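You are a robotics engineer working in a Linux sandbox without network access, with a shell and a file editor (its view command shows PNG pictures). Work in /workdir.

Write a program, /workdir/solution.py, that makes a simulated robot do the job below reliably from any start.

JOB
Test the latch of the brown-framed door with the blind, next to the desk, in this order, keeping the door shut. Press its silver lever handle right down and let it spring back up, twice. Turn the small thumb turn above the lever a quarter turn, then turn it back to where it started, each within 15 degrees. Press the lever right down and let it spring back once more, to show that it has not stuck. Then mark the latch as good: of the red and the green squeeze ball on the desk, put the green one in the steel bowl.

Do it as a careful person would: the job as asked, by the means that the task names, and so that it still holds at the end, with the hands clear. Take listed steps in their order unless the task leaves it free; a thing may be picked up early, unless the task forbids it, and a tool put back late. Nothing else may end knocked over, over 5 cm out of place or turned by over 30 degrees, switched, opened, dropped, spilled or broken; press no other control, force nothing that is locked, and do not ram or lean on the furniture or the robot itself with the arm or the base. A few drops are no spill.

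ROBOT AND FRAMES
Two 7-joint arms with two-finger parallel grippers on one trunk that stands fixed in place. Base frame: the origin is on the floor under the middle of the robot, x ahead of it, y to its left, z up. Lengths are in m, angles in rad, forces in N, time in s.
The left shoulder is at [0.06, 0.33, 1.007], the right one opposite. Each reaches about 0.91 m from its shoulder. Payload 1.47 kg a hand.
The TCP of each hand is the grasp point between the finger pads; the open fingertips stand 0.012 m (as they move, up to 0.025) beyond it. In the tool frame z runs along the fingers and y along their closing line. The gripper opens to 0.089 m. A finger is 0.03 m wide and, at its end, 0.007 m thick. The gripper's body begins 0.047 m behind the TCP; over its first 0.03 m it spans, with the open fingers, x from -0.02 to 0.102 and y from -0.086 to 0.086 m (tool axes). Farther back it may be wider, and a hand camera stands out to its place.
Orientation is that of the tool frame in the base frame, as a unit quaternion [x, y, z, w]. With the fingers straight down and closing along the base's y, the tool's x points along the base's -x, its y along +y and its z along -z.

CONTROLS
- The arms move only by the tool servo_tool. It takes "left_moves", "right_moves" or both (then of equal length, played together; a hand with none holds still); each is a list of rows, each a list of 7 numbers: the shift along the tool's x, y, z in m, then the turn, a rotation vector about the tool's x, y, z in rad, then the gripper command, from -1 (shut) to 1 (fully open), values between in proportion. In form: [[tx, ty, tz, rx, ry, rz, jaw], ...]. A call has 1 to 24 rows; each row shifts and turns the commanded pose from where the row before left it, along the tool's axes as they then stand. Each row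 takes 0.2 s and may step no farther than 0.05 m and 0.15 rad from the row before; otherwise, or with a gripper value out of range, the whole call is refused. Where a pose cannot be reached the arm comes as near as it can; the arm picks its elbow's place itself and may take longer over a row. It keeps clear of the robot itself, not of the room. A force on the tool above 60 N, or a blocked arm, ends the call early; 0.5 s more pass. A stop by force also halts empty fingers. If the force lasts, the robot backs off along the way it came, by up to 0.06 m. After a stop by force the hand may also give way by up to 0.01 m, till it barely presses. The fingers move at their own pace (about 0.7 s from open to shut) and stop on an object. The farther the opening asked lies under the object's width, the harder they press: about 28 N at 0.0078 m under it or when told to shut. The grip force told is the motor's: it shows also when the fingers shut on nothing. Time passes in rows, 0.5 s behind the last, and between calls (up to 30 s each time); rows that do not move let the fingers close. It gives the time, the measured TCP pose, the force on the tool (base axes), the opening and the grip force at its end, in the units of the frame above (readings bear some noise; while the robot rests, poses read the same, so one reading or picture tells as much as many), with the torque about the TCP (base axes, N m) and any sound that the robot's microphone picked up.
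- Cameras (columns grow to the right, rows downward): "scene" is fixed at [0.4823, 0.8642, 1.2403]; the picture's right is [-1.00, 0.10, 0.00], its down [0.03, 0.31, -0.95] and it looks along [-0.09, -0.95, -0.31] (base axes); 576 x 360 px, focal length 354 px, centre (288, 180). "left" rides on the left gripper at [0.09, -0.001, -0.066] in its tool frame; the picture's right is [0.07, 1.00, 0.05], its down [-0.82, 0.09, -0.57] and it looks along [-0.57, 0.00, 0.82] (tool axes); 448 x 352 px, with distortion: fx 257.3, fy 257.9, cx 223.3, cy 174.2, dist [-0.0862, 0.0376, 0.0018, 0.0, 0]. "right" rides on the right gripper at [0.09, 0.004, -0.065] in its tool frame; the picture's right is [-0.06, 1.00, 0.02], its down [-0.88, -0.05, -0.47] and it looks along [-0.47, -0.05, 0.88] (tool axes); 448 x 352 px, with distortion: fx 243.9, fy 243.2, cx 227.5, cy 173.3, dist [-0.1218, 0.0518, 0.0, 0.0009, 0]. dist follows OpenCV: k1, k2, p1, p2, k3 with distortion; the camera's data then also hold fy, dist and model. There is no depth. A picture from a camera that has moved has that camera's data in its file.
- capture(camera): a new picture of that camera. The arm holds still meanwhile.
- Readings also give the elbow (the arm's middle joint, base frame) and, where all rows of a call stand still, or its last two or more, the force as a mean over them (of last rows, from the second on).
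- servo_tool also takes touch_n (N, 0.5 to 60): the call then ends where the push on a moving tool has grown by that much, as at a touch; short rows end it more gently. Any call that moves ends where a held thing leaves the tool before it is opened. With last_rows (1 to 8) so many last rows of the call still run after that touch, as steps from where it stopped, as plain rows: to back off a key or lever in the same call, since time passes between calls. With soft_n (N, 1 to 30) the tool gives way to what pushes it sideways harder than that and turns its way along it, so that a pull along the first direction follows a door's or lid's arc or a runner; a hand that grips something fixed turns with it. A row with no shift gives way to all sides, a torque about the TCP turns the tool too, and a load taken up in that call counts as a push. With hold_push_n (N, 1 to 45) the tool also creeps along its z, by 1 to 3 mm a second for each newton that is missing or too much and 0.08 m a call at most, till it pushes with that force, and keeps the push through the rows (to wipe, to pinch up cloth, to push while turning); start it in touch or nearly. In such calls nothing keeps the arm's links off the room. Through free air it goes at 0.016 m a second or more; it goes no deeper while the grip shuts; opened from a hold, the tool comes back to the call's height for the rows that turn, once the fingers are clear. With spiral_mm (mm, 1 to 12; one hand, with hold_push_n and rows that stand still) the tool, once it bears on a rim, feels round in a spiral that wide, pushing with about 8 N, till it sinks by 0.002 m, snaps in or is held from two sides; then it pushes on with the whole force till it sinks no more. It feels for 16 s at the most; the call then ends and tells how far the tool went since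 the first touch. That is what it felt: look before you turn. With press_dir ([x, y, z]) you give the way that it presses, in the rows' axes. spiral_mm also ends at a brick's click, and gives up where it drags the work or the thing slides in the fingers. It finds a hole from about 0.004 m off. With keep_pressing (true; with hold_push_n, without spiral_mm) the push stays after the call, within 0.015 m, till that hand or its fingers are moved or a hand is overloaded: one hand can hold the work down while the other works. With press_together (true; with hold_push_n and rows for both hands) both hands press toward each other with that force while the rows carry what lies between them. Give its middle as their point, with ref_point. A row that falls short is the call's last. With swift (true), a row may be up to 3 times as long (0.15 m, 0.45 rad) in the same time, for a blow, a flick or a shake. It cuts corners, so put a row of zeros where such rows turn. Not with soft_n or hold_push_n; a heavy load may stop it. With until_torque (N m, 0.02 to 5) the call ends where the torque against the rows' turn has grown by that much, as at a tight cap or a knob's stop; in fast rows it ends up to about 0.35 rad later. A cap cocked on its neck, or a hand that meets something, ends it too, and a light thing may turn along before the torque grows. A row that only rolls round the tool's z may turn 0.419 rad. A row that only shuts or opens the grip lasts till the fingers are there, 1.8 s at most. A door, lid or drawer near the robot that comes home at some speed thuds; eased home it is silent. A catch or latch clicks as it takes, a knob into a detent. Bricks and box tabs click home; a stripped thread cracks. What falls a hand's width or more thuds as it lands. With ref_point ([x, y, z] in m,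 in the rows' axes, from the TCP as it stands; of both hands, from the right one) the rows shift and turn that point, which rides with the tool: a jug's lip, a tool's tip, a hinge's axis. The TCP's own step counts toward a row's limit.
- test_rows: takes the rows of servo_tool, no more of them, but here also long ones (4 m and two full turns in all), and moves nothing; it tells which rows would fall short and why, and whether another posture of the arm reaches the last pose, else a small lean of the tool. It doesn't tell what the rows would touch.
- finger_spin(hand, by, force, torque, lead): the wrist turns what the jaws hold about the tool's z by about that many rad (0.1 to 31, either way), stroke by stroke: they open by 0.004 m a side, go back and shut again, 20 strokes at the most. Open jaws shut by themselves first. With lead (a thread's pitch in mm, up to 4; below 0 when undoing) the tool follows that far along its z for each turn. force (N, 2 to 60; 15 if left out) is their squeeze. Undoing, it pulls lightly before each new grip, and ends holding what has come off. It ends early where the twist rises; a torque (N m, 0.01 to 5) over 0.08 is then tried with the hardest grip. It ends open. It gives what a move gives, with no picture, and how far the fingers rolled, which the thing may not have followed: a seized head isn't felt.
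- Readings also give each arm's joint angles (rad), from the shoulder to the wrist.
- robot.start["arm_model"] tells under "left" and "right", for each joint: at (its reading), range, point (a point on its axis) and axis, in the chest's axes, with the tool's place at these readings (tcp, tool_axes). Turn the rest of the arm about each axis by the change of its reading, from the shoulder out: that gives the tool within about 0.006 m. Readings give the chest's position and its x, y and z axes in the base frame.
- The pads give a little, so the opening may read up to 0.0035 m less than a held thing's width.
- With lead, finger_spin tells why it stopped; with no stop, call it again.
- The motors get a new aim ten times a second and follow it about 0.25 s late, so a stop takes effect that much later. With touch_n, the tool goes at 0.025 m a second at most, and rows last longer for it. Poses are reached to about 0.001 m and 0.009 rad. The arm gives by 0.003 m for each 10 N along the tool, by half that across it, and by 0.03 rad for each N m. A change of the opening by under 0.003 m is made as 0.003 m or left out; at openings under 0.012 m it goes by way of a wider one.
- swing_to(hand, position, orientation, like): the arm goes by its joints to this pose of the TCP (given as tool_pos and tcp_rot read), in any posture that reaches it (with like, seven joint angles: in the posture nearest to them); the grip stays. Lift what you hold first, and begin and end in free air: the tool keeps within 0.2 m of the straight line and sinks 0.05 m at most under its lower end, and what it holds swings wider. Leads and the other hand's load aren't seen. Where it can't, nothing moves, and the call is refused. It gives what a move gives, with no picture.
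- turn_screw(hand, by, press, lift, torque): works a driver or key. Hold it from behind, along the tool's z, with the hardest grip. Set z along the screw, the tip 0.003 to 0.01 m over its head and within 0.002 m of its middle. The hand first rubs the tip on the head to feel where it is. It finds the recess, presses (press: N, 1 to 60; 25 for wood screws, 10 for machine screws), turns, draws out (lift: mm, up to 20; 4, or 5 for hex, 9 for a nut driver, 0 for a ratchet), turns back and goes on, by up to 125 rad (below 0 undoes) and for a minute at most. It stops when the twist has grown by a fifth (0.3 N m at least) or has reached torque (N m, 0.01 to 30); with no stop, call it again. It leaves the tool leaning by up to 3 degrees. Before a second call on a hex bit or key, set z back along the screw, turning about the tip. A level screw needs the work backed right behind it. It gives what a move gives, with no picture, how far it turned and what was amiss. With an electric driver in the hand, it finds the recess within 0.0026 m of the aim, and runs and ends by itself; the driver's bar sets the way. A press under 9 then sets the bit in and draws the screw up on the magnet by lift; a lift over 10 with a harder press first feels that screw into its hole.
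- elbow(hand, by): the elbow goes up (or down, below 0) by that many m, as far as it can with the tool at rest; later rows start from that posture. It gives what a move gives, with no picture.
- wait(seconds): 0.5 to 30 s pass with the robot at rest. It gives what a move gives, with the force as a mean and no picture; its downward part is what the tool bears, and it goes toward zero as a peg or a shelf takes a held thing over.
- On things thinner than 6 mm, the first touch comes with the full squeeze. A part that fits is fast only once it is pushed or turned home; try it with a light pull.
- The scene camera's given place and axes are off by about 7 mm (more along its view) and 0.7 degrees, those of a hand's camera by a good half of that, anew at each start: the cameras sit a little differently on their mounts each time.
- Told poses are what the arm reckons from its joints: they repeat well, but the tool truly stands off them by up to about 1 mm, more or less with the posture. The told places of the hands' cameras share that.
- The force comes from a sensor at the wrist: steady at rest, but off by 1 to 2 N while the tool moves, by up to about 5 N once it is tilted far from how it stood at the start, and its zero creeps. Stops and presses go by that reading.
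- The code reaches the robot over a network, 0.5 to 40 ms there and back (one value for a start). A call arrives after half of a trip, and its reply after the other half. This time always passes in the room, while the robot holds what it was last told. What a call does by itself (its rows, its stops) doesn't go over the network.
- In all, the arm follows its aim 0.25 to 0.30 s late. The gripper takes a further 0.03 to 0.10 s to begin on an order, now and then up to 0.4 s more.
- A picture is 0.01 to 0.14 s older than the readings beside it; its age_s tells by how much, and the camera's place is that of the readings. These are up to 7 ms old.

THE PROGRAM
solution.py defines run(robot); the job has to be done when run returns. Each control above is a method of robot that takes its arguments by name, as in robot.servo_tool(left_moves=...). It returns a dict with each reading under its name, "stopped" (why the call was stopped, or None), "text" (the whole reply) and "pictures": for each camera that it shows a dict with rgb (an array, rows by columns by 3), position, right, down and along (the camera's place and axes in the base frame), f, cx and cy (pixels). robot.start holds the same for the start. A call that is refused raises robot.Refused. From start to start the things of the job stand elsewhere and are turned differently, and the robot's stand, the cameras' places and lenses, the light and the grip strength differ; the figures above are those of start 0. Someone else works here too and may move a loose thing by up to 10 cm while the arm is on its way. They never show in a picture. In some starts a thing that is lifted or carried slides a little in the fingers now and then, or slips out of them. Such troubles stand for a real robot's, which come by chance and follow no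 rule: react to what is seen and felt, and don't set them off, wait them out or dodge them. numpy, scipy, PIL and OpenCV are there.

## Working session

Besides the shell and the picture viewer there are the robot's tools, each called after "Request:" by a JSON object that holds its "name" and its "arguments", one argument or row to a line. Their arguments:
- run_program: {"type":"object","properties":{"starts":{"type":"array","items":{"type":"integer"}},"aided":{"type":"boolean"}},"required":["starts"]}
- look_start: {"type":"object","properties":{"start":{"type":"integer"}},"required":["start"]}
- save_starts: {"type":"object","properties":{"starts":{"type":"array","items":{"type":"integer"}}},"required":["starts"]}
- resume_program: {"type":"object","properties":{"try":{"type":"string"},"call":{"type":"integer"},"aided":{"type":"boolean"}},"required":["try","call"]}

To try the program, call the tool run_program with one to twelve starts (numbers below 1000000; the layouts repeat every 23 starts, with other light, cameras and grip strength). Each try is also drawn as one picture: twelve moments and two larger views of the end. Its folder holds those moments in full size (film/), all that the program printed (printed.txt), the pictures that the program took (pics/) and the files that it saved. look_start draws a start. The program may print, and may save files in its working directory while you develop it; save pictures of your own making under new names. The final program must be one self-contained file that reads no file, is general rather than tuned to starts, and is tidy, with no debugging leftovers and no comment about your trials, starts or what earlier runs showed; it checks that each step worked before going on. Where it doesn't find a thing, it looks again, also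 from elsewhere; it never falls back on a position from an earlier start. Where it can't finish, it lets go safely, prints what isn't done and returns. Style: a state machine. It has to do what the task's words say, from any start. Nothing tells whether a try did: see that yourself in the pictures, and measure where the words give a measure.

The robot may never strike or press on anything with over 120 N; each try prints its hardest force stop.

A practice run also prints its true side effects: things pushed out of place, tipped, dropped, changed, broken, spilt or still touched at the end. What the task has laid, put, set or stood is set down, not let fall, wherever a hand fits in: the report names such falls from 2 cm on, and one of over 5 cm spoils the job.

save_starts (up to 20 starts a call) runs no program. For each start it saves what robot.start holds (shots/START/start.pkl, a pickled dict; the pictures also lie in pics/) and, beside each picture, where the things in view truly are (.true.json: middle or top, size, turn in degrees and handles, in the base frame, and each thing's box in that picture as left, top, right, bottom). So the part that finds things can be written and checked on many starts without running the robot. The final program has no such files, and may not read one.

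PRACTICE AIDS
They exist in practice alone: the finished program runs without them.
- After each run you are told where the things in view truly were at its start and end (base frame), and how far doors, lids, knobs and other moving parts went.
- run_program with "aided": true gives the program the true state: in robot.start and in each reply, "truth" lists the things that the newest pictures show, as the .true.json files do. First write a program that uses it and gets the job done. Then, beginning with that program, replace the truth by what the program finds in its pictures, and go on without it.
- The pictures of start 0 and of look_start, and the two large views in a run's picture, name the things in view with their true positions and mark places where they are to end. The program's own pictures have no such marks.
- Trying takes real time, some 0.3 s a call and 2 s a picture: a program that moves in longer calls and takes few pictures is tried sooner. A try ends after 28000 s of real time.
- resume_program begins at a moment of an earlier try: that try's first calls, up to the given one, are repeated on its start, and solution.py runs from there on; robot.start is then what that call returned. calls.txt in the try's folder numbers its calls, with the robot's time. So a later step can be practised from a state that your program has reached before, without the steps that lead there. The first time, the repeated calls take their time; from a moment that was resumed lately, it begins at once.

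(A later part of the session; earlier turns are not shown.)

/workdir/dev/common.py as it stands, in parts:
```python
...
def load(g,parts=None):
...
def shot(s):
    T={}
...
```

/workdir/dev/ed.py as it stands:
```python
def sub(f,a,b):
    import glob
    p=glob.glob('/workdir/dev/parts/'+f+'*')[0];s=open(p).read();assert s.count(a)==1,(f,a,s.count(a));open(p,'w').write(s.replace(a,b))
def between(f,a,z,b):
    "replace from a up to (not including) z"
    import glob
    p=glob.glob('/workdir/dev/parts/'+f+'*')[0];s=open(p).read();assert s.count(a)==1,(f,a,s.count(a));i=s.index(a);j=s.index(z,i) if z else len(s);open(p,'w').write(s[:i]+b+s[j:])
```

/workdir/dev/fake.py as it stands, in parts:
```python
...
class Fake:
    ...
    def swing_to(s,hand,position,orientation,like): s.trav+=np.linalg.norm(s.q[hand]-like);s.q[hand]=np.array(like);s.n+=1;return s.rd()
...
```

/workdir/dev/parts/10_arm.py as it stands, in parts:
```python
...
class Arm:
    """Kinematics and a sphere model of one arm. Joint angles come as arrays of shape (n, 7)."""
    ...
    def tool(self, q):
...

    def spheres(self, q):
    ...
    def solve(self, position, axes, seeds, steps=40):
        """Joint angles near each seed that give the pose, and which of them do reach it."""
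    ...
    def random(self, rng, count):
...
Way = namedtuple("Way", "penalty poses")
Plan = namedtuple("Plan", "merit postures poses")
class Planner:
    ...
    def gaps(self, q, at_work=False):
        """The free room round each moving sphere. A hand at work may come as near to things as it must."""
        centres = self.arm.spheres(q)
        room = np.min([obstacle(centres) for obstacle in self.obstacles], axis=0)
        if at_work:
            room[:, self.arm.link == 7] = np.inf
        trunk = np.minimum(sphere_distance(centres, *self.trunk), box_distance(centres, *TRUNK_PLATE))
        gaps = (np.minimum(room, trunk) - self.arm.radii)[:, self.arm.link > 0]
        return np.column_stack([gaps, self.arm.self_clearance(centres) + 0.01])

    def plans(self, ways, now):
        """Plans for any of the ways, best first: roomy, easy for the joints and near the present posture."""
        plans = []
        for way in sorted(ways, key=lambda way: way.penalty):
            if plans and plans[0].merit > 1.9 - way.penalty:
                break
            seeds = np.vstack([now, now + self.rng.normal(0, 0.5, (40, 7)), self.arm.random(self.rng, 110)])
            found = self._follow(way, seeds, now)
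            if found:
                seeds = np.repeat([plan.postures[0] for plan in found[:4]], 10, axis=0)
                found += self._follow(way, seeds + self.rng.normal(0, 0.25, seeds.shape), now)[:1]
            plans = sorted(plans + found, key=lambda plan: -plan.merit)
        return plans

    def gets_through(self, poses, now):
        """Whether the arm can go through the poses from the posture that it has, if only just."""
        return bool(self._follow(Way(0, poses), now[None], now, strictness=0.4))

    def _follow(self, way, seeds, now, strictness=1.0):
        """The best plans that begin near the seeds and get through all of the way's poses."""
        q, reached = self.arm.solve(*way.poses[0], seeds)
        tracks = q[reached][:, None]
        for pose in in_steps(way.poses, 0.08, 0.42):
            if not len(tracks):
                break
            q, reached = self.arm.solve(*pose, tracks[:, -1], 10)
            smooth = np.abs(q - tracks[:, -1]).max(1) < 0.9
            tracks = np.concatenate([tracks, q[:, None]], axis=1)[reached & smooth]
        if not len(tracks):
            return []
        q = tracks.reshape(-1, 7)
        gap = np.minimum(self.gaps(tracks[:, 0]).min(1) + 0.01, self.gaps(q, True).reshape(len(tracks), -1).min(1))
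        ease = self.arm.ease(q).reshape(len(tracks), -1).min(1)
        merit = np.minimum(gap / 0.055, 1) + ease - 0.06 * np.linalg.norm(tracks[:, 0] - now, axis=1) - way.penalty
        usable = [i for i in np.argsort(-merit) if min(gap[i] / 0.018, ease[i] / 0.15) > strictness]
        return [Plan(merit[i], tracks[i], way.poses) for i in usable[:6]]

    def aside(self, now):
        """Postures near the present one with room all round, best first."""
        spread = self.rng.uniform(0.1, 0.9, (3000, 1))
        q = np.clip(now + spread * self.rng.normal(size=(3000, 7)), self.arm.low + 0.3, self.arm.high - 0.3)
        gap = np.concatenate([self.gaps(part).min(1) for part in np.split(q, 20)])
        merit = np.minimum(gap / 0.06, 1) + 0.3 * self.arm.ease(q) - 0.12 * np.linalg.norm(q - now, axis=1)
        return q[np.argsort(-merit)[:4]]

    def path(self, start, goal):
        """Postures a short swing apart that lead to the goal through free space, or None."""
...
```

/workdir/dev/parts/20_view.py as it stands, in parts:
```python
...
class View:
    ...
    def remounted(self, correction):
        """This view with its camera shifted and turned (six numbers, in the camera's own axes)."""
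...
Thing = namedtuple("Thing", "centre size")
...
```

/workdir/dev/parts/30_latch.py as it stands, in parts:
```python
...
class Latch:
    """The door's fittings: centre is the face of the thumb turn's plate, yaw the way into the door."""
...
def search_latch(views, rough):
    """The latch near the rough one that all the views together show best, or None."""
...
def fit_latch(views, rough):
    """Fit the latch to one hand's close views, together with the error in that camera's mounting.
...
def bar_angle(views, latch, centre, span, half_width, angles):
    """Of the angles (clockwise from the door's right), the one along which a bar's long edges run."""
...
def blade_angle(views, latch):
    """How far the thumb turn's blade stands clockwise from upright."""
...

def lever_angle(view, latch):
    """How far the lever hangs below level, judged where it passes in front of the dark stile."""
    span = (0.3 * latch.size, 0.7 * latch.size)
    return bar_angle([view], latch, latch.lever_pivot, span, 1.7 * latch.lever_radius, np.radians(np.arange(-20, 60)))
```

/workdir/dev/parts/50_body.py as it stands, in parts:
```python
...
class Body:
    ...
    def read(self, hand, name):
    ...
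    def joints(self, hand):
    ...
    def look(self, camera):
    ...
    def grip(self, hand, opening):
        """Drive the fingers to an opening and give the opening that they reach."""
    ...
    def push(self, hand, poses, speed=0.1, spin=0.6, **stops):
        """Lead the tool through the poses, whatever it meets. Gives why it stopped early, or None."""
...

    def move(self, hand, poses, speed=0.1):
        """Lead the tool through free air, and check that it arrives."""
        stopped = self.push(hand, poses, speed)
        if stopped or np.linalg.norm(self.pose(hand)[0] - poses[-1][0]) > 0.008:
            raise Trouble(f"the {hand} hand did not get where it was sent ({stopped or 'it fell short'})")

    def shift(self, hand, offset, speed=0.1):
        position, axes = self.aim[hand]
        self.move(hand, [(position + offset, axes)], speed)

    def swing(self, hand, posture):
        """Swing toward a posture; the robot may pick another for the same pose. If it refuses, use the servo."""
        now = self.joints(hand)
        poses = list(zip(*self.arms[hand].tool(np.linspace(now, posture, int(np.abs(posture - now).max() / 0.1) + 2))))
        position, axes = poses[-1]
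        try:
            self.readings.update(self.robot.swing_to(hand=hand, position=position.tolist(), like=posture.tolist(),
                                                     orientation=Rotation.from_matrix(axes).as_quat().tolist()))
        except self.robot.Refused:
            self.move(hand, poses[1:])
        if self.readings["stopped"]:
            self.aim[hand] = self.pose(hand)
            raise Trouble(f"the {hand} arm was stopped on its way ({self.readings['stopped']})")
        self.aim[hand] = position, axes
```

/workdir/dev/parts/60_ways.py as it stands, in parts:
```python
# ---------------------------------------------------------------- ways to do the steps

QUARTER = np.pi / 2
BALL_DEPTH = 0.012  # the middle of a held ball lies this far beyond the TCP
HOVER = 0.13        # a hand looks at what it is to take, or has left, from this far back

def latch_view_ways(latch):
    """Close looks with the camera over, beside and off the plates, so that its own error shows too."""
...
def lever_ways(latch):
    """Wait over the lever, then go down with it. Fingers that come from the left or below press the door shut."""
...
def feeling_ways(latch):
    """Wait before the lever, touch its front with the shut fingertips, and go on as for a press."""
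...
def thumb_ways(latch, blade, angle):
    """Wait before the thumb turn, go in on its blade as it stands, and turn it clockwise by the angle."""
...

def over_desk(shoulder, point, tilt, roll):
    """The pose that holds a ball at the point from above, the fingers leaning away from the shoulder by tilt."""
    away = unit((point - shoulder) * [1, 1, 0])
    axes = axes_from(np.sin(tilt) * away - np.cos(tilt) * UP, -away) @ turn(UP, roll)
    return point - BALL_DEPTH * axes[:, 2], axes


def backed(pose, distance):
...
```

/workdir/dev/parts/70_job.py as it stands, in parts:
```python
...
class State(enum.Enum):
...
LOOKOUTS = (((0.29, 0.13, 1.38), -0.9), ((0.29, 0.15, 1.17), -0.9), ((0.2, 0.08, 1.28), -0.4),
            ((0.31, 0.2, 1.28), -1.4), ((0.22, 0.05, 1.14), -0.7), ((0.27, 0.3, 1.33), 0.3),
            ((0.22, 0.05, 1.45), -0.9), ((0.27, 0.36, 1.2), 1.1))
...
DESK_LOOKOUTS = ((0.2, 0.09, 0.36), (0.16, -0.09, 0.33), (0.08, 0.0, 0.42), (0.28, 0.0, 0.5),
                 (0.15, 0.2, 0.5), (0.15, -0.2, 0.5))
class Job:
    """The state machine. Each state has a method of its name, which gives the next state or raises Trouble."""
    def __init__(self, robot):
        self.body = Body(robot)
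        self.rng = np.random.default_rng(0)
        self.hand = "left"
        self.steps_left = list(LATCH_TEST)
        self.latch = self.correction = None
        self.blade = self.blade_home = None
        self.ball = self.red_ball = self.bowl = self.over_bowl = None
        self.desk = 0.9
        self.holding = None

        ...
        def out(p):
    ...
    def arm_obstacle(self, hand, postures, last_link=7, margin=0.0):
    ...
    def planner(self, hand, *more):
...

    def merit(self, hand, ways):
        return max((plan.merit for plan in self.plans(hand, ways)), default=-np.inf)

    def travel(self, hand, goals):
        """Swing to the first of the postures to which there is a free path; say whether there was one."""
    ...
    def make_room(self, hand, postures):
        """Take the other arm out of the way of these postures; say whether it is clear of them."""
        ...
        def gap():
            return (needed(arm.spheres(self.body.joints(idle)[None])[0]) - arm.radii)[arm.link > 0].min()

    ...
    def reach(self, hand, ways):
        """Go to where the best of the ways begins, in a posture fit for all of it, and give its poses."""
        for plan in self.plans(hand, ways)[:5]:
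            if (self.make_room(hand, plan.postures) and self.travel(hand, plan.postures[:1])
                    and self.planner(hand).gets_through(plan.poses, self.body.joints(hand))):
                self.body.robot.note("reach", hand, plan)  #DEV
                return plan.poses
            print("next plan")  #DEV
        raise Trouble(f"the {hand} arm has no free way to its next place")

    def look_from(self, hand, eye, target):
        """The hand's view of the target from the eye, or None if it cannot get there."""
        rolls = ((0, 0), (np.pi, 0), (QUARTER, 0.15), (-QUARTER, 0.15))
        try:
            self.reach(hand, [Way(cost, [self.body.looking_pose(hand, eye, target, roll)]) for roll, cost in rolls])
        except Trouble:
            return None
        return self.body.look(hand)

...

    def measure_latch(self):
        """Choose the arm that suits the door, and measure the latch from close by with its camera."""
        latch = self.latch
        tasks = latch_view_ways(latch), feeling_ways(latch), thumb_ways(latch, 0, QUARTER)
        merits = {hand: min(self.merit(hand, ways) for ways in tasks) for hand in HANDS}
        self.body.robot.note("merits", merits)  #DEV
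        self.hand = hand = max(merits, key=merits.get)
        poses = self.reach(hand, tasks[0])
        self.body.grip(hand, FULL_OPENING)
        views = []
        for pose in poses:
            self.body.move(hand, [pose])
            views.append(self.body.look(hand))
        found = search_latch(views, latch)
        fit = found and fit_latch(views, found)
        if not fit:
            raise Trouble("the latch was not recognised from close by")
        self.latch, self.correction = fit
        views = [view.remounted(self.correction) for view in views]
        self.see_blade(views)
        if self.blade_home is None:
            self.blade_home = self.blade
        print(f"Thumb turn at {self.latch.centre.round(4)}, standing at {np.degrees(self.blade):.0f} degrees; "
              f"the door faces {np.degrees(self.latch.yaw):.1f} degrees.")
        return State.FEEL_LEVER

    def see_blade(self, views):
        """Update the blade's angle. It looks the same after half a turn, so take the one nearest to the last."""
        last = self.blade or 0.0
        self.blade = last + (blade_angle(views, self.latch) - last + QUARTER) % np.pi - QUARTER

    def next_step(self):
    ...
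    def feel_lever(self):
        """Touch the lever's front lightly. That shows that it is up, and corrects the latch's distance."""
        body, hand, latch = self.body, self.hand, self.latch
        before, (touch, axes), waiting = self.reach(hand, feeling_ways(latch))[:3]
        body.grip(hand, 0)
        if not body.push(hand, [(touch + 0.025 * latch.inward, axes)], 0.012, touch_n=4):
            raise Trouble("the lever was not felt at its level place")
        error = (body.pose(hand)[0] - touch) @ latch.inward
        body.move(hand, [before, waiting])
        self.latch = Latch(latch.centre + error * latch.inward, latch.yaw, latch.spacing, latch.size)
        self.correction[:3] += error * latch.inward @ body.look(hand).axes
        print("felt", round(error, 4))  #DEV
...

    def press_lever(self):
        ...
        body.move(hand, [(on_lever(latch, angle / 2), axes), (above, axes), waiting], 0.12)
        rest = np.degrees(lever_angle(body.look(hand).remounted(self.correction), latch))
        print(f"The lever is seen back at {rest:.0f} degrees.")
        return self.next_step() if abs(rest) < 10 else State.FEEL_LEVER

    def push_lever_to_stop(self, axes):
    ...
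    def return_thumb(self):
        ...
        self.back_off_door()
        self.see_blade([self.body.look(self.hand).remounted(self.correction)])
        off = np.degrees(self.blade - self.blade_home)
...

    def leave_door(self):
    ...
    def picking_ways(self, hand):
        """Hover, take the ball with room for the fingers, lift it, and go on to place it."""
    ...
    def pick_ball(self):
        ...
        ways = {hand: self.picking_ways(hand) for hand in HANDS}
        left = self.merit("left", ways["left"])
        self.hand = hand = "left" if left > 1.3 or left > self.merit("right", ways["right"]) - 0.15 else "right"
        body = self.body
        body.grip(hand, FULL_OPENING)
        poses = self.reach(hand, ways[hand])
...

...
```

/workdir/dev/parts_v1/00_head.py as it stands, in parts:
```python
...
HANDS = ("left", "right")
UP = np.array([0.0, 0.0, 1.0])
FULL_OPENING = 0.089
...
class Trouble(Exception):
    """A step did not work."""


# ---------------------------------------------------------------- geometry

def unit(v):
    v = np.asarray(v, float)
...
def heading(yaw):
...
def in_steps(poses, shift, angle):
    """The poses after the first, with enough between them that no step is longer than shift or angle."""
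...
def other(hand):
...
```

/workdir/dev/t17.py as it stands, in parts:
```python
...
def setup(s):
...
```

```bash
cd /workdir/dev && cp -r parts parts_v2 && cat > e20.py <<'EOF'
from ed import *
sub('70','''        before, (touch, axes), waiting = self.reach(hand, feeling_ways(latch))[:3]
        body.grip(hand, 0)
        if not body.push(hand, [(touch + 0.025 * latch.inward, axes)], 0.012, touch_n=4):
            raise Trouble("the lever was not felt at its level place")
        error = (body.pose(hand)[0] - touch) @ latch.inward
''','''        before, touch, waiting = self.reach(hand, feeling_ways(latch))[:3]
        body.grip(hand, 0)
        if not body.push(hand, [backed(touch, -0.025)], 0.012, touch_n=4):
            raise Trouble("the lever was not felt at its level place")
        error = (body.pose(hand)[0] - touch[0]) @ latch.inward
''')
between('10','''    def _follow(''','''    def aside(''','''    def _follow(self, way, seeds, now, strictness=1.0):
        """The best plans that begin near the seeds and get through all of the way's poses."""
        q, reached = self.arm.solve(*way.poses[0], seeds)
        tracks = q[reached][:, None]
        for pose in in_steps(way.poses, 0.08, 0.42):
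            if not len(tracks):
                break
            q, reached = self.arm.solve(*pose, tracks[:, -1], 10)
            smooth = np.abs(q - tracks[:, -1]).max(1) < 0.9
            tracks = np.concatenate([tracks, q[:, None]], axis=1)[reached & smooth]
        if not len(tracks):
            return []
        q = tracks.reshape(-1, 7)
        gap = self.gaps(q, at_work=True).reshape(len(tracks), -1).min(1)
        ease = self.arm.ease(q).reshape(len(tracks), -1).min(1)
        distance = np.linalg.norm(tracks[:, 0] - now, axis=1)
        merit = np.minimum(gap / 0.055, 1) + ease - 0.06 * distance - way.penalty
        fitness = np.min([gap / 0.018, ease / 0.15, (self.gaps(tracks[:, 0]).min(1) + 0.01) / 0.018], axis=0)
        usable = [i for i in np.argsort(-merit) if fitness[i] > strictness]
        return [Plan(merit[i], tracks[i], way.poses) for i in usable[:6]]

''')
between('10','''    def plans(self, ways, now):''','''    def gets_through(''','''    def plans(self, ways, now):
        """Plans for any of the ways, best first: roomy, easy for the joints and near the present posture."""
        plans = []
        for way in sorted(ways, key=lambda way: way.penalty):
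            if plans and plans[0].merit > 1.9 - way.penalty:
                break
            seeds = np.vstack([now + self.rng.normal(0, 0.5, (40, 7)), self.arm.random(self.rng, 110)])
            found = self._follow(way, seeds, now)
            if found:
                seeds = np.repeat([plan.postures[0] for plan in found[:4]], 10, axis=0)
                found += self._follow(way, seeds + self.rng.normal(0, 0.25, seeds.shape), now)[:1]
            found += self._follow(Way(way.penalty - 0.2, way.poses), now[None], now)  # as the arm stands
            plans = sorted(plans + found, key=lambda plan: -plan.merit)
        return plans

''')
between('50','''    def swing(self''','''
# ----------''' if False else None,'''    def swing(self, hand, posture):
        """Go toward a nearby posture: by the servo if that leads there too, else by the joints."""
        arm, now = self.arms[hand], self.joints(hand)
        poses = list(zip(*arm.tool(np.linspace(now, posture, int(np.abs(posture - now).max() / 0.1) + 2))))[1:]
        served = functools.reduce(lambda q, pose: arm.solve(*pose, q)[0], poses, now[None])
        if np.linalg.norm(served - posture) < 0.08 and arm.ease(np.array([now, posture])).min() > 0.45:
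            return self.move(hand, poses, 0.15)
        position, axes = poses[-1]
        try:
            self.readings.update(self.robot.swing_to(hand=hand, position=position.tolist(), like=posture.tolist(),
                                                     orientation=Rotation.from_matrix(axes).as_quat().tolist()))
        except self.robot.Refused:
            return self.move(hand, poses)
        self.aim[hand] = position, axes
        self._check_arrival(hand, position)


''')
between('50','''    def move(self''','''    def shift(''','''    def move(self, hand, poses, speed=0.1):
        """Lead the tool through free air, and check that it arrives."""
        self.push(hand, poses, speed)
        self._check_arrival(hand, poses[-1][0])

    def _check_arrival(self, hand, position):
        stopped = self.readings["stopped"]
        if stopped or np.linalg.norm(self.pose(hand)[0] - position) > 0.008:
            self.aim[hand] = self.pose(hand)
            raise Trouble(f"the {hand} hand did not get where it was sent ({stopped or 'it fell short'})")

''')
EOF
python3 e20.py
# how large is the pose lag after swings in logged runs?
python3 - <<'EOF'
import pickle,glob,numpy as np
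for d in sorted(glob.glob('/workdir/runs/01[12]_*/log.pkl')):
    log=pickle.load(open(d,'rb'));l=[np.linalg.norm(np.array(o[k['hand']+'_tool_pos'])-k['position']) for n,k,o in log if n=='swing_to' and 't' in o]
    print(d[14:26],len(l),np.round(np.sort(l)[-3:],4))
EOF
```

```text
011_start14/ 58 [0.0021 0.0027 0.0055]
012_start1/l 50 [0.0009 0.0012 0.0013]
012_start11/ 42 [0.0012 0.0012 0.0018]
012_start16/ 57 [0.001  0.0011 0.0023]
012_start19/ 47 [0.0015 0.0017 0.0022]
```

```bash
cd /workdir/dev && cat > e21.py <<'EOF'
from ed import *
sub('50','position) > 0.008:','position) > 0.01:')
sub('60','''def over_desk(''','''def followed_by(ways, later):
    """The ways going on through the later poses, so that one posture serves for all; less liked, the ways alone."""
    return [Way(way.penalty + cost, way.poses + more) for way in ways for cost, more in ((0, later), (0.6, []))]


def over_desk(''')
sub('70','''        tasks = latch_view_ways(latch), feeling_ways(latch), thumb_ways(latch, 0, QUARTER)
        merits = {hand: min(self.merit(hand, ways) for ways in tasks) for hand in HANDS}
        self.body.robot.note("merits", merits)  #DEV
        self.hand = hand = max(merits, key=merits.get)
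        poses = self.reach(hand, tasks[0])
        self.body.grip(hand, FULL_OPENING)
''','''        tasks = latch_view_ways(latch), feeling_ways(latch), thumb_ways(latch, 0, QUARTER)
        best = {hand: [self.best_plan(hand, ways) for ways in tasks] for hand in HANDS}
        self.body.robot.note("merits", {h: [p.merit for p in best[h]] for h in HANDS})  #DEV
        self.hand = hand = max(HANDS, key=lambda hand: sorted(plan.merit for plan in best[hand]))
        poses = self.reach(hand, followed_by(tasks[0], best[hand][1].poses + best[hand][2].poses))[:CLOSE_VIEWS]
        self.body.grip(hand, FULL_OPENING)
''')
sub('70','''    def merit(self, hand, ways):
        return max((plan.merit for plan in self.plans(hand, ways)), default=-np.inf)
''','''    def best_plan(self, hand, ways):
        return next(iter(self.plans(hand, ways)), Plan(-np.inf, None, []))
''')
sub('70','''        left = self.merit("left", ways["left"])
        self.hand = hand = "left" if left > 1.3 or left > self.merit("right", ways["right"]) - 0.15 else "right"
        body = self.body
''','''        left = self.best_plan("left", ways["left"]).merit
        self.hand = "left" if left > 1.3 or left > self.best_plan("right", ways["right"]).merit - 0.15 else "right"
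        body, hand = self.body, self.hand
''')
sub('60','''HOVER = 0.13 ''','''CLOSE_VIEWS = 4
HOVER = 0.13 ''')
EOF
python3 e21.py
cat > fake.py <<'EOF'
# kinematic stand-in for the robot, to exercise the planning offline
from common import *
load(globals())
class Fake:
    class Refused(Exception): pass
    def __init__(s,st):
        s.start=st;s.arms={h:Arm(h,st) for h in HANDS};s.q={h:np.array(st[h+'_joint angles']) for h in HANDS};s.n=0;s.trav=0;s.last=None
    def note(s,what,*a):
        if what=='reach': s.last=a[1]
    def rd(s):
        r={'stopped':None,'t':s.n,'text':''}
        for h in HANDS:
            p,R=s.arms[h].tool(s.q[h][None]);r[h+'_tool_pos']=p[0];r[h+'_tcp_rot']=Rotation.from_matrix(R[0]).as_quat();r[h+'_joint angles']=s.q[h];r[h+'_opening']=0
        return r
    def swing_to(s,hand,position,orientation,like): s.trav+=np.linalg.norm(s.q[hand]-like);s.q[hand]=np.array(like);s.n+=1;return s.rd()
    def servo_tool(s,**k):
        for h in HANDS:
            if h+'_moves' in k:
                p,R=(a[0] for a in s.arms[h].tool(s.q[h][None]))
                for r in k[h+'_moves']:
                    p=p+R@r[:3];R=R@Rotation.from_rotvec(r[3:6]).as_matrix();s.q[h]=s.arms[h].solve(p,R,s.q[h][None])[0][0]
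        return s.rd()
def trial(s,jit=None):
    st,T=shot(s)
    L=T['courtyard door lever'];n=unit(L['axis']);P=np.array(L['pivot']);U=np.array(T['courtyard door thumb turn']['pivot']);u=np.cross(n,UP)
    B=T['steel finger bath bowl'];G=T['green squeeze ball'];g=np.array(G['centre']);size=(np.array(L['handles'][0])-P)@u/.9
    d=np.zeros(3) if jit is None else jit
    r=Fake(st);j=Job(r);out=[];t0=time.time()
    def mark(tag): out.append(f'{tag}:{r.n}'+(f'({r.last.merit:.1f})' if r.last else ''));r.n=0;r.last=None
    for eye,yaw in LOOKOUTS[:2]:
        eye=np.array(eye);j.body.look=lambda h:1
        if not j.look_from('left',eye,(eye+.6*heading(yaw))*[1,1,0]+1.05*UP): out.append('NOLOOK')
    mark('look')
    la=j.latch=Latch(U+.235*size*n+d,np.arctan2(n[1],n[0]),(U-P)[2],size);j.desk=B['foot_top_z'][0]+d[2]
    tasks=latch_view_ways(la),feeling_ways(la),thumb_ways(la,0,QUARTER),lever_ways(la)
    best={h:[j.best_plan(h,w) for w in tasks[:3]] for h in HANDS};h=j.hand=max(HANDS,key=lambda h:sorted(p.merit for p in best[h]));out.append(f'{h} {[round(float(p.merit),1) for p in best[h]]}')
    try:
        p=j.reach(h,followed_by(tasks[0],best[h][1].poses+best[h][2].poses));mark('view%d'%len(p));j.body.move(h,p[:4])
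        for i in (1,3,3,2,3):
            p=j.reach(h,tasks[i]);p=p[:3] if i==1 else p+p[::-1];j.body.move(h,p);mark('?FTL'[i])
        j.leave_door();mark('leave')
        j.ball=Thing(g+d,G['top_z']-g[2]);j.bowl=Thing(np.array([*B['centre'][:2],B['foot_top_z'][1]])+d,B['size'][0]/2);j.red_ball=Thing(g+d-.155*u,.03)
        tg=(j.ball.centre+j.bowl.centre)/2;away=unit((tg-j.body.arms['left'].points[0])*[1,1,0])
        for b,l,up in DESK_LOOKOUTS[:2]:
            if not j.look_from('left',tg-b*away+l*np.cross(UP,away)+up*UP,tg): out.append('NOLOOK')
        mark('desk')
        ways={h:j.picking_ways(h) for h in HANDS};left=j.best_plan('left',ways['left']).merit
        h='left' if left>1.3 or left>j.best_plan('right',ways['right']).merit-.15 else 'right'
        p=j.reach(h,ways[h]);j.body.move(h,p);mark(f'{h} tilt {np.arccos(-p[1][1][2,2]):.2f} {np.arccos(-p[4][1][2,2]):.2f}')
    except Trouble as e: out.append('TROUBLE '+str(e))
    return f'{s} '+' '.join(out)+f' {time.time()-t0:.0f}s'
if __name__=='__main__':
    import io,contextlib
    jit=float(os.environ.get('JIT',0));rng=np.random.default_rng(int(os.environ.get('SEED',0)))
    for s in map(int,sys.argv[1:]):
        with contextlib.redirect_stdout(io.StringIO()): o=trial(s,rng.uniform(-jit,jit,3))
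        print(o,flush=True)
EOF
export OMP_NUM_THREADS=1 OPENBLAS_NUM_THREADS=1
(python3 fake.py 0 1 2 3 4 5 6 7 8 9 > /tmp/a.txt 2>&1 &  python3 fake.py 10 11 12 13 14 15 16 17 18 19 > /tmp/b.txt 2>&1; wait); cat /tmp/a.txt /tmp/b.txt
```

```text
0 look:7(1.8) left [1.7, 1.6, 1.6] view13:4(1.2) F:0(1.9) L:0(1.9) L:0(1.9) T:6(1.8) L:2(1.7) leave:4 desk:6(1.7) left tilt 0.00 0.00:2(1.9) 15s
1 look:8(2.0) left [1.7, 1.5, 1.7] view13:8(1.4) F:0(1.8) L:0(1.9) L:0(1.9) T:0(1.9) L:0(1.8) leave:1 desk:8(1.7) left tilt 0.00 0.00:2(1.9) 16s
2 look:6(1.8) right [1.6, 1.0, 1.6] view13:4(1.3) F:0(1.5) L:0(1.5) L:0(1.5) T:0(1.9) L:0(1.5) leave:0 desk:5(1.9) right tilt 0.00 0.65:5(1.2) 17s
3 look:8(1.8) left [1.9, 1.7, 1.9] view13:7(1.5) F:0(1.7) L:0(1.8) L:0(1.8) T:0(2.2) L:0(1.7) leave:0 desk:4(1.9) left tilt 0.00 0.00:3(1.7) 14s
4 look:5(1.9) left [1.7, 1.2, 1.7] view4:7(1.1) F:0(1.5) L:0(1.5) L:0(1.5) T:0(2.2) L:0(1.5) leave:1 desk:4(1.8) left tilt 0.00 0.25:1(1.6) 21s
5 look:6(1.8) left [1.7, 1.5, 1.6] view13:10(1.6) F:0(2.0) L:0(2.0) L:0(2.0) T:0(2.2) L:0(2.0) leave:5 desk:2(1.9) left tilt 0.00 0.00:1(1.9) 15s
6 look:5(2.0) left [1.7, 1.3, 1.7] view13:6(1.3) F:0(1.5) L:0(1.6) L:0(1.6) T:0(2.2) L:0(1.5) leave:3 desk:8(1.8) left tilt 0.00 0.00:1(2.1) 16s
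7 look:6(1.8) right [1.7, 1.7, 1.7] view13:3(1.5) F:0(2.0) L:0(2.1) L:0(2.1) T:1(2.1) L:2(2.1) leave:0 desk:6(1.9) right tilt 0.00 0.25:6(1.4) 12s
8 look:6(1.8) right [1.7, 1.6, 1.7] view13:5(1.5) F:2(1.7) L:0(2.0) L:0(2.0) T:1(1.8) L:0(2.0) leave:1 desk:4(1.9) right tilt 0.00 0.25:5(1.6) 11s
9 look:9(1.8) right [1.7, 1.5, 1.7] view13:6(1.6) F:0(1.9) L:0(2.0) L:0(2.0) T:0(2.2) L:0(2.0) leave:1 desk:6(1.8) left tilt 0.00 0.45:6(1.3) 16s
10 look:8(1.8) left [1.8, 1.8, 1.8] view13:4(1.8) F:0(2.2) L:0(2.2) L:0(2.2) T:0(2.2) L:2(2.2) leave:0 desk:5(1.8) left tilt 0.00 0.00:2(1.9) 12s
11 look:7(1.7) right [1.5, 0.8, 1.1] view4:6(0.9) F:2(1.4) L:0(1.6) L:0(1.6) T:6(1.0) L:6(1.3) leave:0 desk:4(2.0) left tilt 0.00 0.00:4(1.6) 18s
12 look:1(2.1) right [1.7, 1.4, 1.7] view13:6(1.3) F:0(1.6) L:1(1.7) L:0(1.9) T:0(2.0) L:0(1.8) leave:0 desk:2(2.1) left tilt 0.00 0.00:1(1.5) 15s
13 look:8(1.8) left [1.7, 1.1, 1.3] view4:8(1.1) F:0(1.2) L:0(1.3) L:0(1.3) T:0(1.7) L:2(1.3) leave:0 desk:2(2.0) left tilt 0.00 0.00:1(2.0) 16s
14 look:4(1.8) right [1.8, 1.8, 1.8] view13:5(1.8) F:0(2.1) L:0(2.2) L:0(2.2) T:0(2.1) L:2(2.1) leave:1 desk:3(2.1) left tilt 0.00 0.25:2(1.7) 6s
15 look:1(2.1) right [1.8, 1.8, 1.7] view13:5(1.8) F:0(2.2) L:0(2.2) L:0(2.2) T:2(2.1) L:0(2.2) leave:1 desk:5(1.9) left tilt 0.00 0.00:1(2.0) 7s
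16 look:7(1.8) left [1.7, 1.1, 1.7] view4:2(1.1) TROUBLE the left arm has no free way to its next place 16s
17 look:4(1.9) right [1.6, 1.8, 1.7] view13:6(1.6) F:0(2.2) L:0(2.2) L:0(2.2) T:2(2.2) L:2(2.2) leave:0 desk:5(1.9) left tilt 0.00 0.00:1(1.7) 11s
18 look:6(2.0) left [1.7, 1.2, 1.6] view13:7(1.4) F:0(1.7) L:0(1.8) L:0(1.8) T:0(2.0) L:0(1.8) leave:2 desk:4(2.1) left tilt 0.00 0.00:1(2.1) 14s
19 look:6(1.9) left [1.8, 1.8, 1.8] view13:5(1.8) F:0(2.2) L:0(2.2) L:0(2.2) T:1(2.2) L:0(2.2) leave:0 desk:6(2.1) left tilt 0.00 0.25:4(1.4) 7s
```

```bash
cd /workdir/dev && cat > t20.py <<'EOF'
import fake
from fake import *
def reach(self, hand, ways):
    for plan in self.plans(hand, ways)[:5]:
        a=self.make_room(hand, plan.postures)
        pl=self.planner(hand, self.arm_obstacle(other(hand), self.body.joints(other(hand))))
        g=pl.gaps(plan.postures[:1])[0]
        b=a and self.travel(hand, plan.postures[:1]); c=b and self.planner(hand).gets_through(plan.poses, self.body.joints(hand))
        arm=self.body.arms[other(hand)];needed=self.arm_obstacle(hand,plan.postures)
        gg=(needed(arm.spheres(self.body.joints(other(hand))[None])[0]) - arm.radii)
        print(hand,'%.2f'%plan.merit,a,b,c,'goal gap %.3f'%g.min(),'idle gaps by link',[round(float(gg[arm.link==l].min()),3) for l in range(8)],self.body.joints(other(hand)),file=sys.stderr)
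        if c:
            self.body.robot.note("reach", hand, plan);return plan.poses
    raise Trouble('no way')
fake.Job.reach=reach
print(trial(int(sys.argv[1])))
EOF
OMP_NUM_THREADS=1 python3 t20.py 16
```

```text
16 look:7(1.8) left [1.7, 1.1, 1.7] view4:2(1.1) TROUBLE no way 15sleft 1.85 True True True goal gap 0.059 idle gaps by link [0.465, 0.444, 0.447, 0.534, 0.474, 0.437, 0.318, 0.25] [ 1.103 -0.733 -0.325  1.62  -0.271  2.211 -2.449]
left 1.81 True True True goal gap 0.059 idle gaps by link [0.417, 0.417, 0.444, 0.512, 0.471, 0.429, 0.33, 0.265] [ 1.103 -0.733 -0.325  1.62  -0.271  2.211 -2.449]
left 1.13 True True True goal gap 0.061 idle gaps by link [0.06, 0.06, 0.099, 0.164, 0.224, 0.256, 0.198, 0.061] [ 1.103 -0.733 -0.325  1.62  -0.271  2.211 -2.449]
left 1.43 False False False goal gap 0.012 idle gaps by link [0.018, 0.018, 0.043, 0.103, 0.161, 0.219, 0.205, 0.071] [ 1.113 -0.683 -0.307  1.63  -0.313  2.259 -2.473]
left 1.23 False False False goal gap 0.012 idle gaps by link [0.018, 0.018, 0.042, 0.101, 0.159, 0.212, 0.206, 0.081] [ 1.085 -0.613 -0.358  1.616 -0.36   2.233 -2.443]
left 1.23 False False False goal gap 0.012 idle gaps by link [0.018, 0.018, 0.039, 0.098, 0.145, 0.215, 0.214, 0.086] [ 1.11  -0.57  -0.272  1.613 -0.379  2.265 -2.434]
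left 1.23 False False False goal gap 0.012 idle gaps by link [0.018, 0.018, 0.038, 0.097, 0.139, 0.204, 0.206, 0.078] [ 1.089 -0.526 -0.269  1.667 -0.392  2.25  -2.371]
left 1.23 False False False goal gap 0.012 idle gaps by link [0.018, 0.018, 0.041, 0.101, 0.152, 0.202, 0.192, 0.058] [ 1.075 -0.59  -0.282  1.701 -0.319  2.262 -2.344]
```

```bash
cd /workdir/dev && python3 - <<'EOF'
from ed import *
sub('10','[:, self.arm.link > 0]','[:, self.arm.link > 1]')
sub('70','[arm.link > 0].min()','[arm.link > 1].min()')
EOF
export OMP_NUM_THREADS=1 OPENBLAS_NUM_THREADS=1; python3 t20.py 16
(JIT=0.015 SEED=1 python3 fake.py 16 16 16 16 11 11 11 13 13 2 2 4 > /tmp/a.txt 2>&1 &  JIT=0.015 SEED=2 python3 fake.py 16 16 16 16 11 11 11 13 12 9 2 18 > /tmp/b.txt 2>&1; wait); cat /tmp/a.txt /tmp/b.txt
```

```text
16 look:7(1.8) left [1.7, 1.1, 1.7] view4:2(1.1) F:0(1.4) L:0(1.5) L:0(1.5) T:8(1.8) L:3(1.3) leave:4 desk:2(2.0) left tilt 0.00 0.00:6(1.7) 20s
16 look:7(1.8) left [1.7, 1.2, 1.7] view4:2(1.1) F:0(1.6) L:0(1.6) L:0(1.6) T:11(1.7) L:7(1.3) leave:1 desk:2(2.0) left tilt 0.00 0.00:6(1.7) 18s
16 look:7(1.8) left [1.7, 1.3, 1.7] view4:2(1.1) F:0(1.6) L:0(1.7) L:0(1.7) T:6(1.8) L:6(1.3) leave:4 desk:2(2.0) left tilt 0.00 0.00:7(1.7) 17s
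16 look:7(1.8) left [1.7, 1.2, 1.7] view4:2(1.1) F:0(1.6) L:0(1.6) L:0(1.6) T:8(1.7) L:6(1.3) leave:6 desk:4(2.0) left tilt 0.00 0.00:6(1.7) 18s
16 look:7(1.8) left [1.7, -inf, 1.7] view7:9(1.4) TROUBLE the left arm has no free way to its next place 12s
11 look:7(1.7) right [1.5, 0.9, 0.9] view13:4(0.9) F:1(1.2) L:5(1.3) L:3(1.4) T:6(1.0) L:9(1.3) leave:2 desk:3(2.1) left tilt 0.00 0.00:5(1.7) 16s
11 look:7(1.7) right [1.5, 1.1, 1.1] view4:8(0.9) F:2(1.4) L:0(1.7) L:0(1.6) T:8(1.1) L:2(1.3) leave:2 desk:3(2.0) left tilt 0.00 0.00:6(1.6) 16s
11 look:7(1.7) right [1.3, 1.1, 1.1] view4:6(0.9) F:2(1.3) L:0(1.6) L:0(1.6) T:7(1.0) L:2(1.2) leave:2 desk:3(2.0) left tilt 0.00 0.00:4(1.6) 16s
13 look:8(1.8) right [1.6, 1.2, 1.7] view13:6(1.2) F:0(1.5) L:0(1.5) L:0(1.5) T:0(2.2) L:0(1.5) leave:1 desk:7(2.1) left tilt 0.00 0.00:3(1.9) 11s
13 look:8(1.8) right [1.7, 1.3, 1.7] view13:6(1.2) F:0(1.4) L:0(1.5) L:0(1.5) T:0(2.1) L:2(1.5) leave:0 desk:9(1.9) left tilt 0.00 0.00:3(1.7) 14s
2 look:6(1.8) right [1.7, 1.1, 1.6] view13:4(1.3) F:0(1.6) L:0(1.6) L:0(1.6) T:0(2.0) L:0(1.6) leave:0 desk:5(1.8) right tilt 0.00 0.65:6(1.2) 15s
2 look:6(1.8) right [1.6, 1.1, 1.6] view13:4(1.3) F:0(1.5) L:0(1.5) L:0(1.5) T:0(2.0) L:0(1.5) leave:0 desk:5(1.9) right tilt 0.00 0.65:3(1.2) 17s
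4 look:5(1.9) left [1.7, 1.3, 1.7] view13:8(1.2) F:0(1.6) L:0(1.7) L:0(1.7) T:0(2.2) L:0(1.6) leave:1 desk:7(1.8) left tilt 0.00 0.45:3(1.4) 17s
16 look:7(1.8) left [1.7, -inf, 1.7] view7:10(1.4) F:1(0.2) L:6(1.2) L:0(1.6) T:5(1.8) L:6(1.2) leave:1 desk:3(2.0) left tilt 0.00 0.00:6(1.7) 21s
16 look:7(1.8) left [1.7, -inf, 1.7] view7:10(1.4) TROUBLE the left arm has no free way to its next place 11s
16 look:7(1.8) left [1.7, -inf, 1.5] view4:2(1.1) TROUBLE the left arm has no free way to its next place 10s
16 look:7(1.8) left [1.7, 1.2, 1.7] view4:2(1.1) F:0(1.5) L:0(1.6) L:0(1.6) T:7(1.8) L:6(1.3) leave:6 desk:5(2.0) left tilt 0.00 0.00:6(1.7) 21s
11 look:7(1.7) right [1.5, 1.1, 1.0] view13:4(0.9) F:1(1.3) L:1(1.3) L:1(1.3) T:2(1.4) L:7(1.3) leave:0 desk:1(2.1) left tilt 0.00 0.00:4(1.7) 16s
11 look:7(1.7) right [1.6, 0.8, 1.1] view4:6(0.9) F:0(1.4) L:2(1.4) L:0(1.7) T:8(1.2) L:7(1.3) leave:1 desk:3(2.0) left tilt 0.00 0.00:4(1.6) 18s
11 look:7(1.7) right [1.0, 1.1, 1.0] view4:7(0.6) F:2(1.4) L:0(1.7) L:0(1.7) T:7(1.0) L:6(1.3) leave:1 desk:3(2.0) left tilt 0.00 0.00:4(1.6) 17s
13 look:8(1.8) left [1.7, 1.3, 1.4] view13:11(1.2) F:0(1.7) L:0(1.7) L:0(1.7) T:2(1.9) L:0(1.7) leave:0 desk:6(1.8) left tilt 0.00 0.00:2(2.0) 14s
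12 look:1(2.1) right [1.7, 1.2, 1.7] view13:6(1.4) F:0(1.7) L:0(1.8) L:0(1.8) T:0(2.1) L:0(1.8) leave:0 desk:2(2.0) left tilt 0.00 0.00:1(1.6) 14s
9 look:9(1.8) right [1.7, 1.5, 1.7] view13:6(1.6) F:0(1.9) L:0(1.9) L:0(1.9) T:0(2.2) L:0(1.9) leave:0 desk:6(1.9) left tilt 0.00 0.45:6(1.3) 13s
2 look:6(1.8) right [1.6, 1.0, 1.5] view13:4(1.3) F:0(1.4) L:0(1.5) L:0(1.5) T:0(2.0) L:0(1.5) leave:1 desk:5(1.8) left tilt 0.00 0.65:2(1.1) 12s
18 look:6(2.0) left [1.7, 1.4, 1.6] view13:5(1.5) F:0(1.9) L:0(1.9) L:0(1.9) T:0(2.0) L:0(1.9) leave:1 desk:3(2.1) left tilt 0.00 0.00:1(2.1) 14sleft 1.85 True True True goal gap 0.061 idle gaps by link [0.465, 0.444, 0.447, 0.534, 0.474, 0.437, 0.318, 0.25] [ 1.103 -0.733 -0.325  1.62  -0.271  2.211 -2.449]
left 1.81 True True True goal gap 0.064 idle gaps by link [0.417, 0.417, 0.444, 0.512, 0.471, 0.429, 0.33, 0.265] [ 1.103 -0.733 -0.325  1.62  -0.271  2.211 -2.449]
left 1.13 True True True goal gap 0.061 idle gaps by link [0.06, 0.06, 0.099, 0.164, 0.224, 0.256, 0.198, 0.061] [ 1.103 -0.733 -0.325  1.62  -0.271  2.211 -2.449]
left 1.43 True True True goal gap 0.012 idle gaps by link [0.018, 0.018, 0.046, 0.106, 0.163, 0.225, 0.209, 0.078] [ 1.103 -0.733 -0.325  1.62  -0.271  2.211 -2.449]
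left 1.47 True True True goal gap 0.022 idle gaps by link [0.035, 0.035, 0.046, 0.106, 0.163, 0.225, 0.209, 0.078] [ 1.103 -0.733 -0.325  1.62  -0.271  2.211 -2.449]
left 1.47 True True True goal gap 0.022 idle gaps by link [0.035, 0.035, 0.046, 0.106, 0.163, 0.225, 0.209, 0.078] [ 1.103 -0.733 -0.325  1.62  -0.271  2.211 -2.449]
left 1.76 True True True goal gap 0.049 idle gaps by link [0.065, 0.065, 0.095, 0.149, 0.172, 0.25, 0.206, 0.064] [ 1.103 -0.733 -0.325  1.62  -0.271  2.211 -2.449]
left 1.29 True True True goal gap 0.012 idle gaps by link [0.038, 0.038, 0.063, 0.124, 0.169, 0.233, 0.206, 0.07] [ 1.103 -0.733 -0.325  1.62  -0.271  2.211 -2.449]
left 1.80 True True True goal gap 0.071 idle gaps by link [0.474, 0.439, 0.442, 0.609, 0.675, 0.678, 0.611, 0.53] [ 1.103 -0.733 -0.325  1.62  -0.271  2.211 -2.449]
left 2.00 True True True goal gap 0.072 idle gaps by link [0.471, 0.439, 0.443, 0.596, 0.624, 0.625, 0.504, 0.414] [ 1.103 -0.733 -0.325  1.62  -0.271  2.211 -2.449]
left 1.71 True True True goal gap 0.072 idle gaps by link [0.473, 0.474, 0.489, 0.632, 0.648, 0.623, 0.502, 0.423] [ 1.103 -0.733 -0.325  1.62  -0.271  2.211 -2.449]
```

```bash
cd /workdir/dev && cat > e22.py <<'EOF'
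from ed import *
between('60','def followed_by(','def over_desk(','''def followed_by(ways, later):
    """The ways going on through the later poses, so that one posture serves for all."""
    return [Way(way.penalty, way.poses + later) for way in ways]


def second_choice(ways):
    return [Way(way.penalty + 0.6, way.poses) for way in ways]


''')
between('70','    def measure_latch(','    def see_blade(','''    def choose_door_arm(self):
        """Take the arm that suits the door, and bring it before the latch in a posture fit for all work there."""
        latch = self.latch
        looks = latch_view_ways(latch)
        tasks = looks, feeling_ways(latch) + second_choice(lever_ways(latch)), thumb_ways(latch, 0, QUARTER)
        best = {hand: [self.best_plan(hand, ways) for ways in tasks] for hand in HANDS}
        self.body.robot.note("merits", {h: [p.merit for p in best[h]] for h in HANDS})  #DEV
        self.hand = max(HANDS, key=lambda hand: sorted(plan.merit for plan in best[hand]))
        _, lever, thumb = best[self.hand]
        poses = self.reach(self.hand, followed_by(looks, lever.poses + thumb.poses) + second_choice(looks))
        return poses[:len(looks[0].poses)]

    def measure_latch(self):
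        """Measure the latch from close by, with the camera of the hand that is to work it."""
        poses, views = self.choose_door_arm(), []
        self.body.grip(self.hand, FULL_OPENING)
        for pose in poses:
            self.body.move(self.hand, [pose])
            views.append(self.body.look(self.hand))
        found = search_latch(views, self.latch)
        fit = found and fit_latch(views, found)
        if not fit:
            raise Trouble("the latch was not recognised from close by")
        self.latch, self.correction = fit
        print(f"Thumb turn at {self.latch.centre.round(4)}; the door faces {np.degrees(self.latch.yaw):.1f} degrees.")
        self.see_lever(views)
        self.see_blade(views)
        if self.blade_home is None:
            self.blade_home = self.blade
        return State.FEEL_LEVER

    def see_lever(self, views):
        angle = np.degrees(lever_angle([view.remounted(self.correction) for view in views], self.latch))
        print(f"The lever is seen at {angle:.0f} degrees.")
        self.lever_seen_up = abs(angle) < 10

''')
sub('70','''        last = self.blade or 0.0
        self.blade = last + (blade_angle(views, self.latch) - last + QUARTER) % np.pi - QUARTER
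''','''        last, seen = self.blade or 0.0, blade_angle([view.remounted(self.correction) for view in views], self.latch)
        self.blade = last + (seen - last + QUARTER) % np.pi - QUARTER
        print(f"The thumb turn is seen at {np.degrees(self.blade):.0f} degrees.")
''')
sub('70','self.see_blade([self.body.look(self.hand).remounted(self.correction)])','self.see_blade([self.body.look(self.hand)])')
sub('70','''        before, touch, waiting = self.reach(hand, feeling_ways(latch))[:3]
''','''        try:
            before, touch, waiting = self.reach(hand, feeling_ways(latch))[:3]
        except NoWay:
            if self.lever_seen_up:
                return self.next_step()
            raise
''')
sub('70','''        """Touch the lever's front lightly. That shows that it is up, and corrects the latch's distance."""''',
'''        """Where there is room, touch the lever's front. That shows that it is up, and corrects the latch's distance."""''')
sub('70','''        rest = np.degrees(lever_angle(body.look(hand).remounted(self.correction), latch))
        print(f"The lever is seen back at {rest:.0f} degrees.")
        return self.next_step() if abs(rest) < 10 else State.FEEL_LEVER
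''','''        self.see_lever([body.look(hand)])
        return self.next_step() if self.lever_seen_up else State.FEEL_LEVER
''')
sub('70','raise Trouble(f"the {hand} arm has no free way','raise NoWay(f"the {hand} arm has no free way')
sub('70','''        except Trouble:
            return None
        return self.body.look(hand)''','''        except NoWay:
            return None
        return self.body.look(hand)''')
sub('70','''        self.blade = self.blade_home = None
''','''        self.blade = self.blade_home = None
        self.lever_seen_up = False
''')
sub('00','''    """A step did not work."""
''','''    """A step did not work."""


class NoWay(Trouble):
    """An arm has no room for a step, or no free path to it."""
''')
sub('30','def lever_angle(view, latch)','def lever_angle(views, latch)')
sub('30','bar_angle([view], latch, latch.lever_pivot','bar_angle(views, latch, latch.lever_pivot')
sub('60','CLOSE_VIEWS = 4\n','')
s=open('fake.py').read()
a=s.index("    best={h:");b=s.index("        j.leave_door()")
s=s[:a]+'''    try:
        p=j.choose_door_arm();h=j.hand;mark(h+' view%d'%len(r.last.poses));j.body.move(h,p)
        for i in (1,3,3,2,3):
            try: p=j.reach(h,tasks[i])
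            except NoWay:
                if i!=1: raise
                out.append('nofeel');continue
            p=p[:3] if i==1 else p+p[::-1];j.body.move(h,p);mark('?FTL'[i])
        if os.environ.get('DOOR'): raise Trouble('')
'''+s[b:]
s=s.replace("d=np.zeros(3) if jit is None else jit","d=(np.zeros(3) if jit is None else jit)-float(os.environ.get('NEAR',0))*n")
open('fake.py','w').write(s)
EOF
python3 e22.py; export OMP_NUM_THREADS=1 OPENBLAS_NUM_THREADS=1 DOOR=1
(for n in 0 0.01 0.02 0.03 0.04; do echo near $n; NEAR=$n python3 fake.py 16 13 ; done > /tmp/a.txt 2>&1 &  for n in 0.02 0.04 0.06 ; do echo near $n; NEAR=$n python3 fake.py 11 2 4 12; done > /tmp/b.txt 2>&1; wait); cat /tmp/a.txt /tmp/b.txt; python3 - <<'EOF'
import sys;sys.path.insert(0,'/workdir/dev')
from t17 import *
for s in range(20):
    j=setup(s);la=j.latch;d=la.centre-j.body.arms['right'].points[0]
    print('%2d out %.2f right %.2f z %.2f yaw %3.0f'%(s,d@la.inward,d@la.right,d[2],np.degrees(la.yaw)),la.centre.round(2))
EOF
```

```text
near 0
16 look:7(1.8) left view4:1(1.1) F:0(1.4) L:0(1.5) L:0(1.5) T:8(1.8) L:8(1.3) TROUBLE  16s
13 look:8(1.8) right view4:6(1.1) F:0(1.3) L:0(1.3) L:0(1.3) T:0(2.1) L:0(1.3) TROUBLE  11s
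near 0.01
16 look:7(1.8) left view4:2(1.1) nofeel L:0(1.6) L:0(1.7) T:5(1.8) L:8(1.3) TROUBLE  17s
13 look:8(1.8) left view13:9(1.2) F:0(1.7) L:0(1.7) L:0(1.7) T:0(1.9) L:0(1.7) TROUBLE  13s
near 0.02
16 look:7(1.8) left view4:2(1.1) nofeel L:0(1.6) L:0(1.6) T:7(1.8) L:6(1.2) TROUBLE  19s
13 look:8(1.8) left view13:12(1.4) F:0(1.8) L:0(1.9) L:0(1.9) T:0(2.0) L:0(1.8) TROUBLE  12s
near 0.03
16 look:7(1.8) left view4:5(1.2) nofeel L:0(1.5) L:0(1.6) T:7(1.8) L:6(1.2) TROUBLE  21s
13 look:8(1.8) left view13:11(1.5) F:0(1.9) L:0(2.0) L:0(2.0) T:0(2.1) L:0(2.0) TROUBLE  12s
near 0.04
16 look:7(1.8) left view11:3(1.2) nofeel L:0(1.5) L:0(1.6) T:5(1.8) L:6(1.1) TROUBLE  20s
13 look:8(1.8) left view13:11(1.6) F:0(2.0) L:0(2.1) L:0(2.1) T:0(2.2) L:0(2.0) TROUBLE  11s
near 0.02
11 look:7(1.7) right view4:7(0.7) F:1(1.1) L:1(1.4) L:0(1.5) T:6(0.9) L:4(1.3) TROUBLE  13s
2 look:6(1.8) right view13:5(1.2) F:0(1.4) L:0(1.4) L:0(1.4) T:0(1.9) L:0(1.4) TROUBLE  11s
4 look:5(1.9) left view4:6(1.1) F:1(1.4) L:0(1.4) L:0(1.4) T:0(2.2) L:0(1.4) TROUBLE  16s
12 look:1(2.1) right view13:6(1.6) F:0(1.5) L:1(1.6) L:0(1.8) T:0(2.1) L:0(1.7) TROUBLE  9s
near 0.04
11 look:7(1.7) right view4:6(0.5) F:3(0.5) L:7(1.1) L:0(1.5) T:5(0.5) L:5(1.2) TROUBLE  13s
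2 look:6(1.8) right view13:5(1.2) F:1(1.2) L:0(1.3) L:0(1.3) T:0(1.9) L:0(1.2) TROUBLE  13s
4 look:5(1.9) left view4:6(1.0) F:4(1.3) L:0(1.3) L:0(1.4) T:0(2.2) L:0(1.3) TROUBLE  18s
12 look:1(2.1) left view13:6(1.5) F:0(1.8) L:0(1.9) L:0(1.9) T:0(2.1) L:0(1.8) TROUBLE  11s
near 0.06
11 look:7(1.7) right view4:7(0.8) F:1(0.3) L:2(1.4) L:0(1.5) T:6(0.3) L:11(1.1) TROUBLE  13s
2 look:6(1.8) right view4:4(0.9) F:0(0.8) L:10(1.0) L:0(1.4) T:8(1.5) L:2(0.9) TROUBLE  15s
4 look:5(1.9) left view4:7(1.1) F:1(1.2) L:1(1.3) L:0(1.3) T:0(2.1) L:0(1.3) TROUBLE  20s
12 look:1(2.1) left view13:6(1.7) F:0(2.0) L:0(1.8) L:0(1.8) T:0(2.2) L:0(1.8) TROUBLE  10s
 0 out 0.33 right -0.20 z 0.07 yaw -44 [ 0.44 -0.42  1.08]
 1 out 0.31 right -0.21 z -0.02 yaw -43 [ 0.42 -0.39  0.99]
 2 out 0.45 right -0.09 z 0.18 yaw -47 [ 0.43 -0.6   1.19]
 3 out 0.29 right -0.24 z -0.01 yaw -38 [ 0.44 -0.32  1.  ]
 4 out 0.26 right -0.13 z 0.21 yaw -52 [ 0.32 -0.45  1.22]
 5 out 0.27 right -0.15 z 0.23 yaw -48 [ 0.35 -0.43  1.24]
 6 out 0.31 right -0.13 z 0.19 yaw -45 [ 0.37 -0.46  1.2 ]
 7 out 0.66 right -0.07 z 0.17 yaw -38 [ 0.62 -0.69  1.17]
 8 out 0.58 right -0.07 z 0.19 yaw -44 [ 0.53 -0.68  1.2 ]
 9 out 0.42 right -0.19 z 0.25 yaw -42 [ 0.5  -0.47  1.25]
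10 out 0.31 right -0.36 z 0.02 yaw -40 [ 0.53 -0.25  1.03]
11 out 0.44 right -0.11 z 0.08 yaw -42 [ 0.46 -0.54  1.09]
12 out 0.37 right -0.15 z 0.26 yaw -44 [ 0.43 -0.48  1.27]
13 out 0.33 right -0.11 z 0.27 yaw -46 [ 0.37 -0.49  1.27]
14 out 0.75 right -0.23 z 0.21 yaw  -5 [ 0.83 -0.16  1.22]
15 out 0.76 right -0.20 z 0.23 yaw  -3 [ 0.83 -0.17  1.24]
16 out 0.24 right -0.15 z 0.07 yaw -47 [ 0.33 -0.41  1.08]
17 out 0.75 right -0.18 z 0.18 yaw  -4 [ 0.82 -0.21  1.18]
18 out 0.31 right -0.12 z 0.25 yaw -48 [ 0.36 -0.48  1.26]
19 out 0.41 right -0.48 z 0.09 yaw -38 [ 0.68 -0.21  1.1 ]
```

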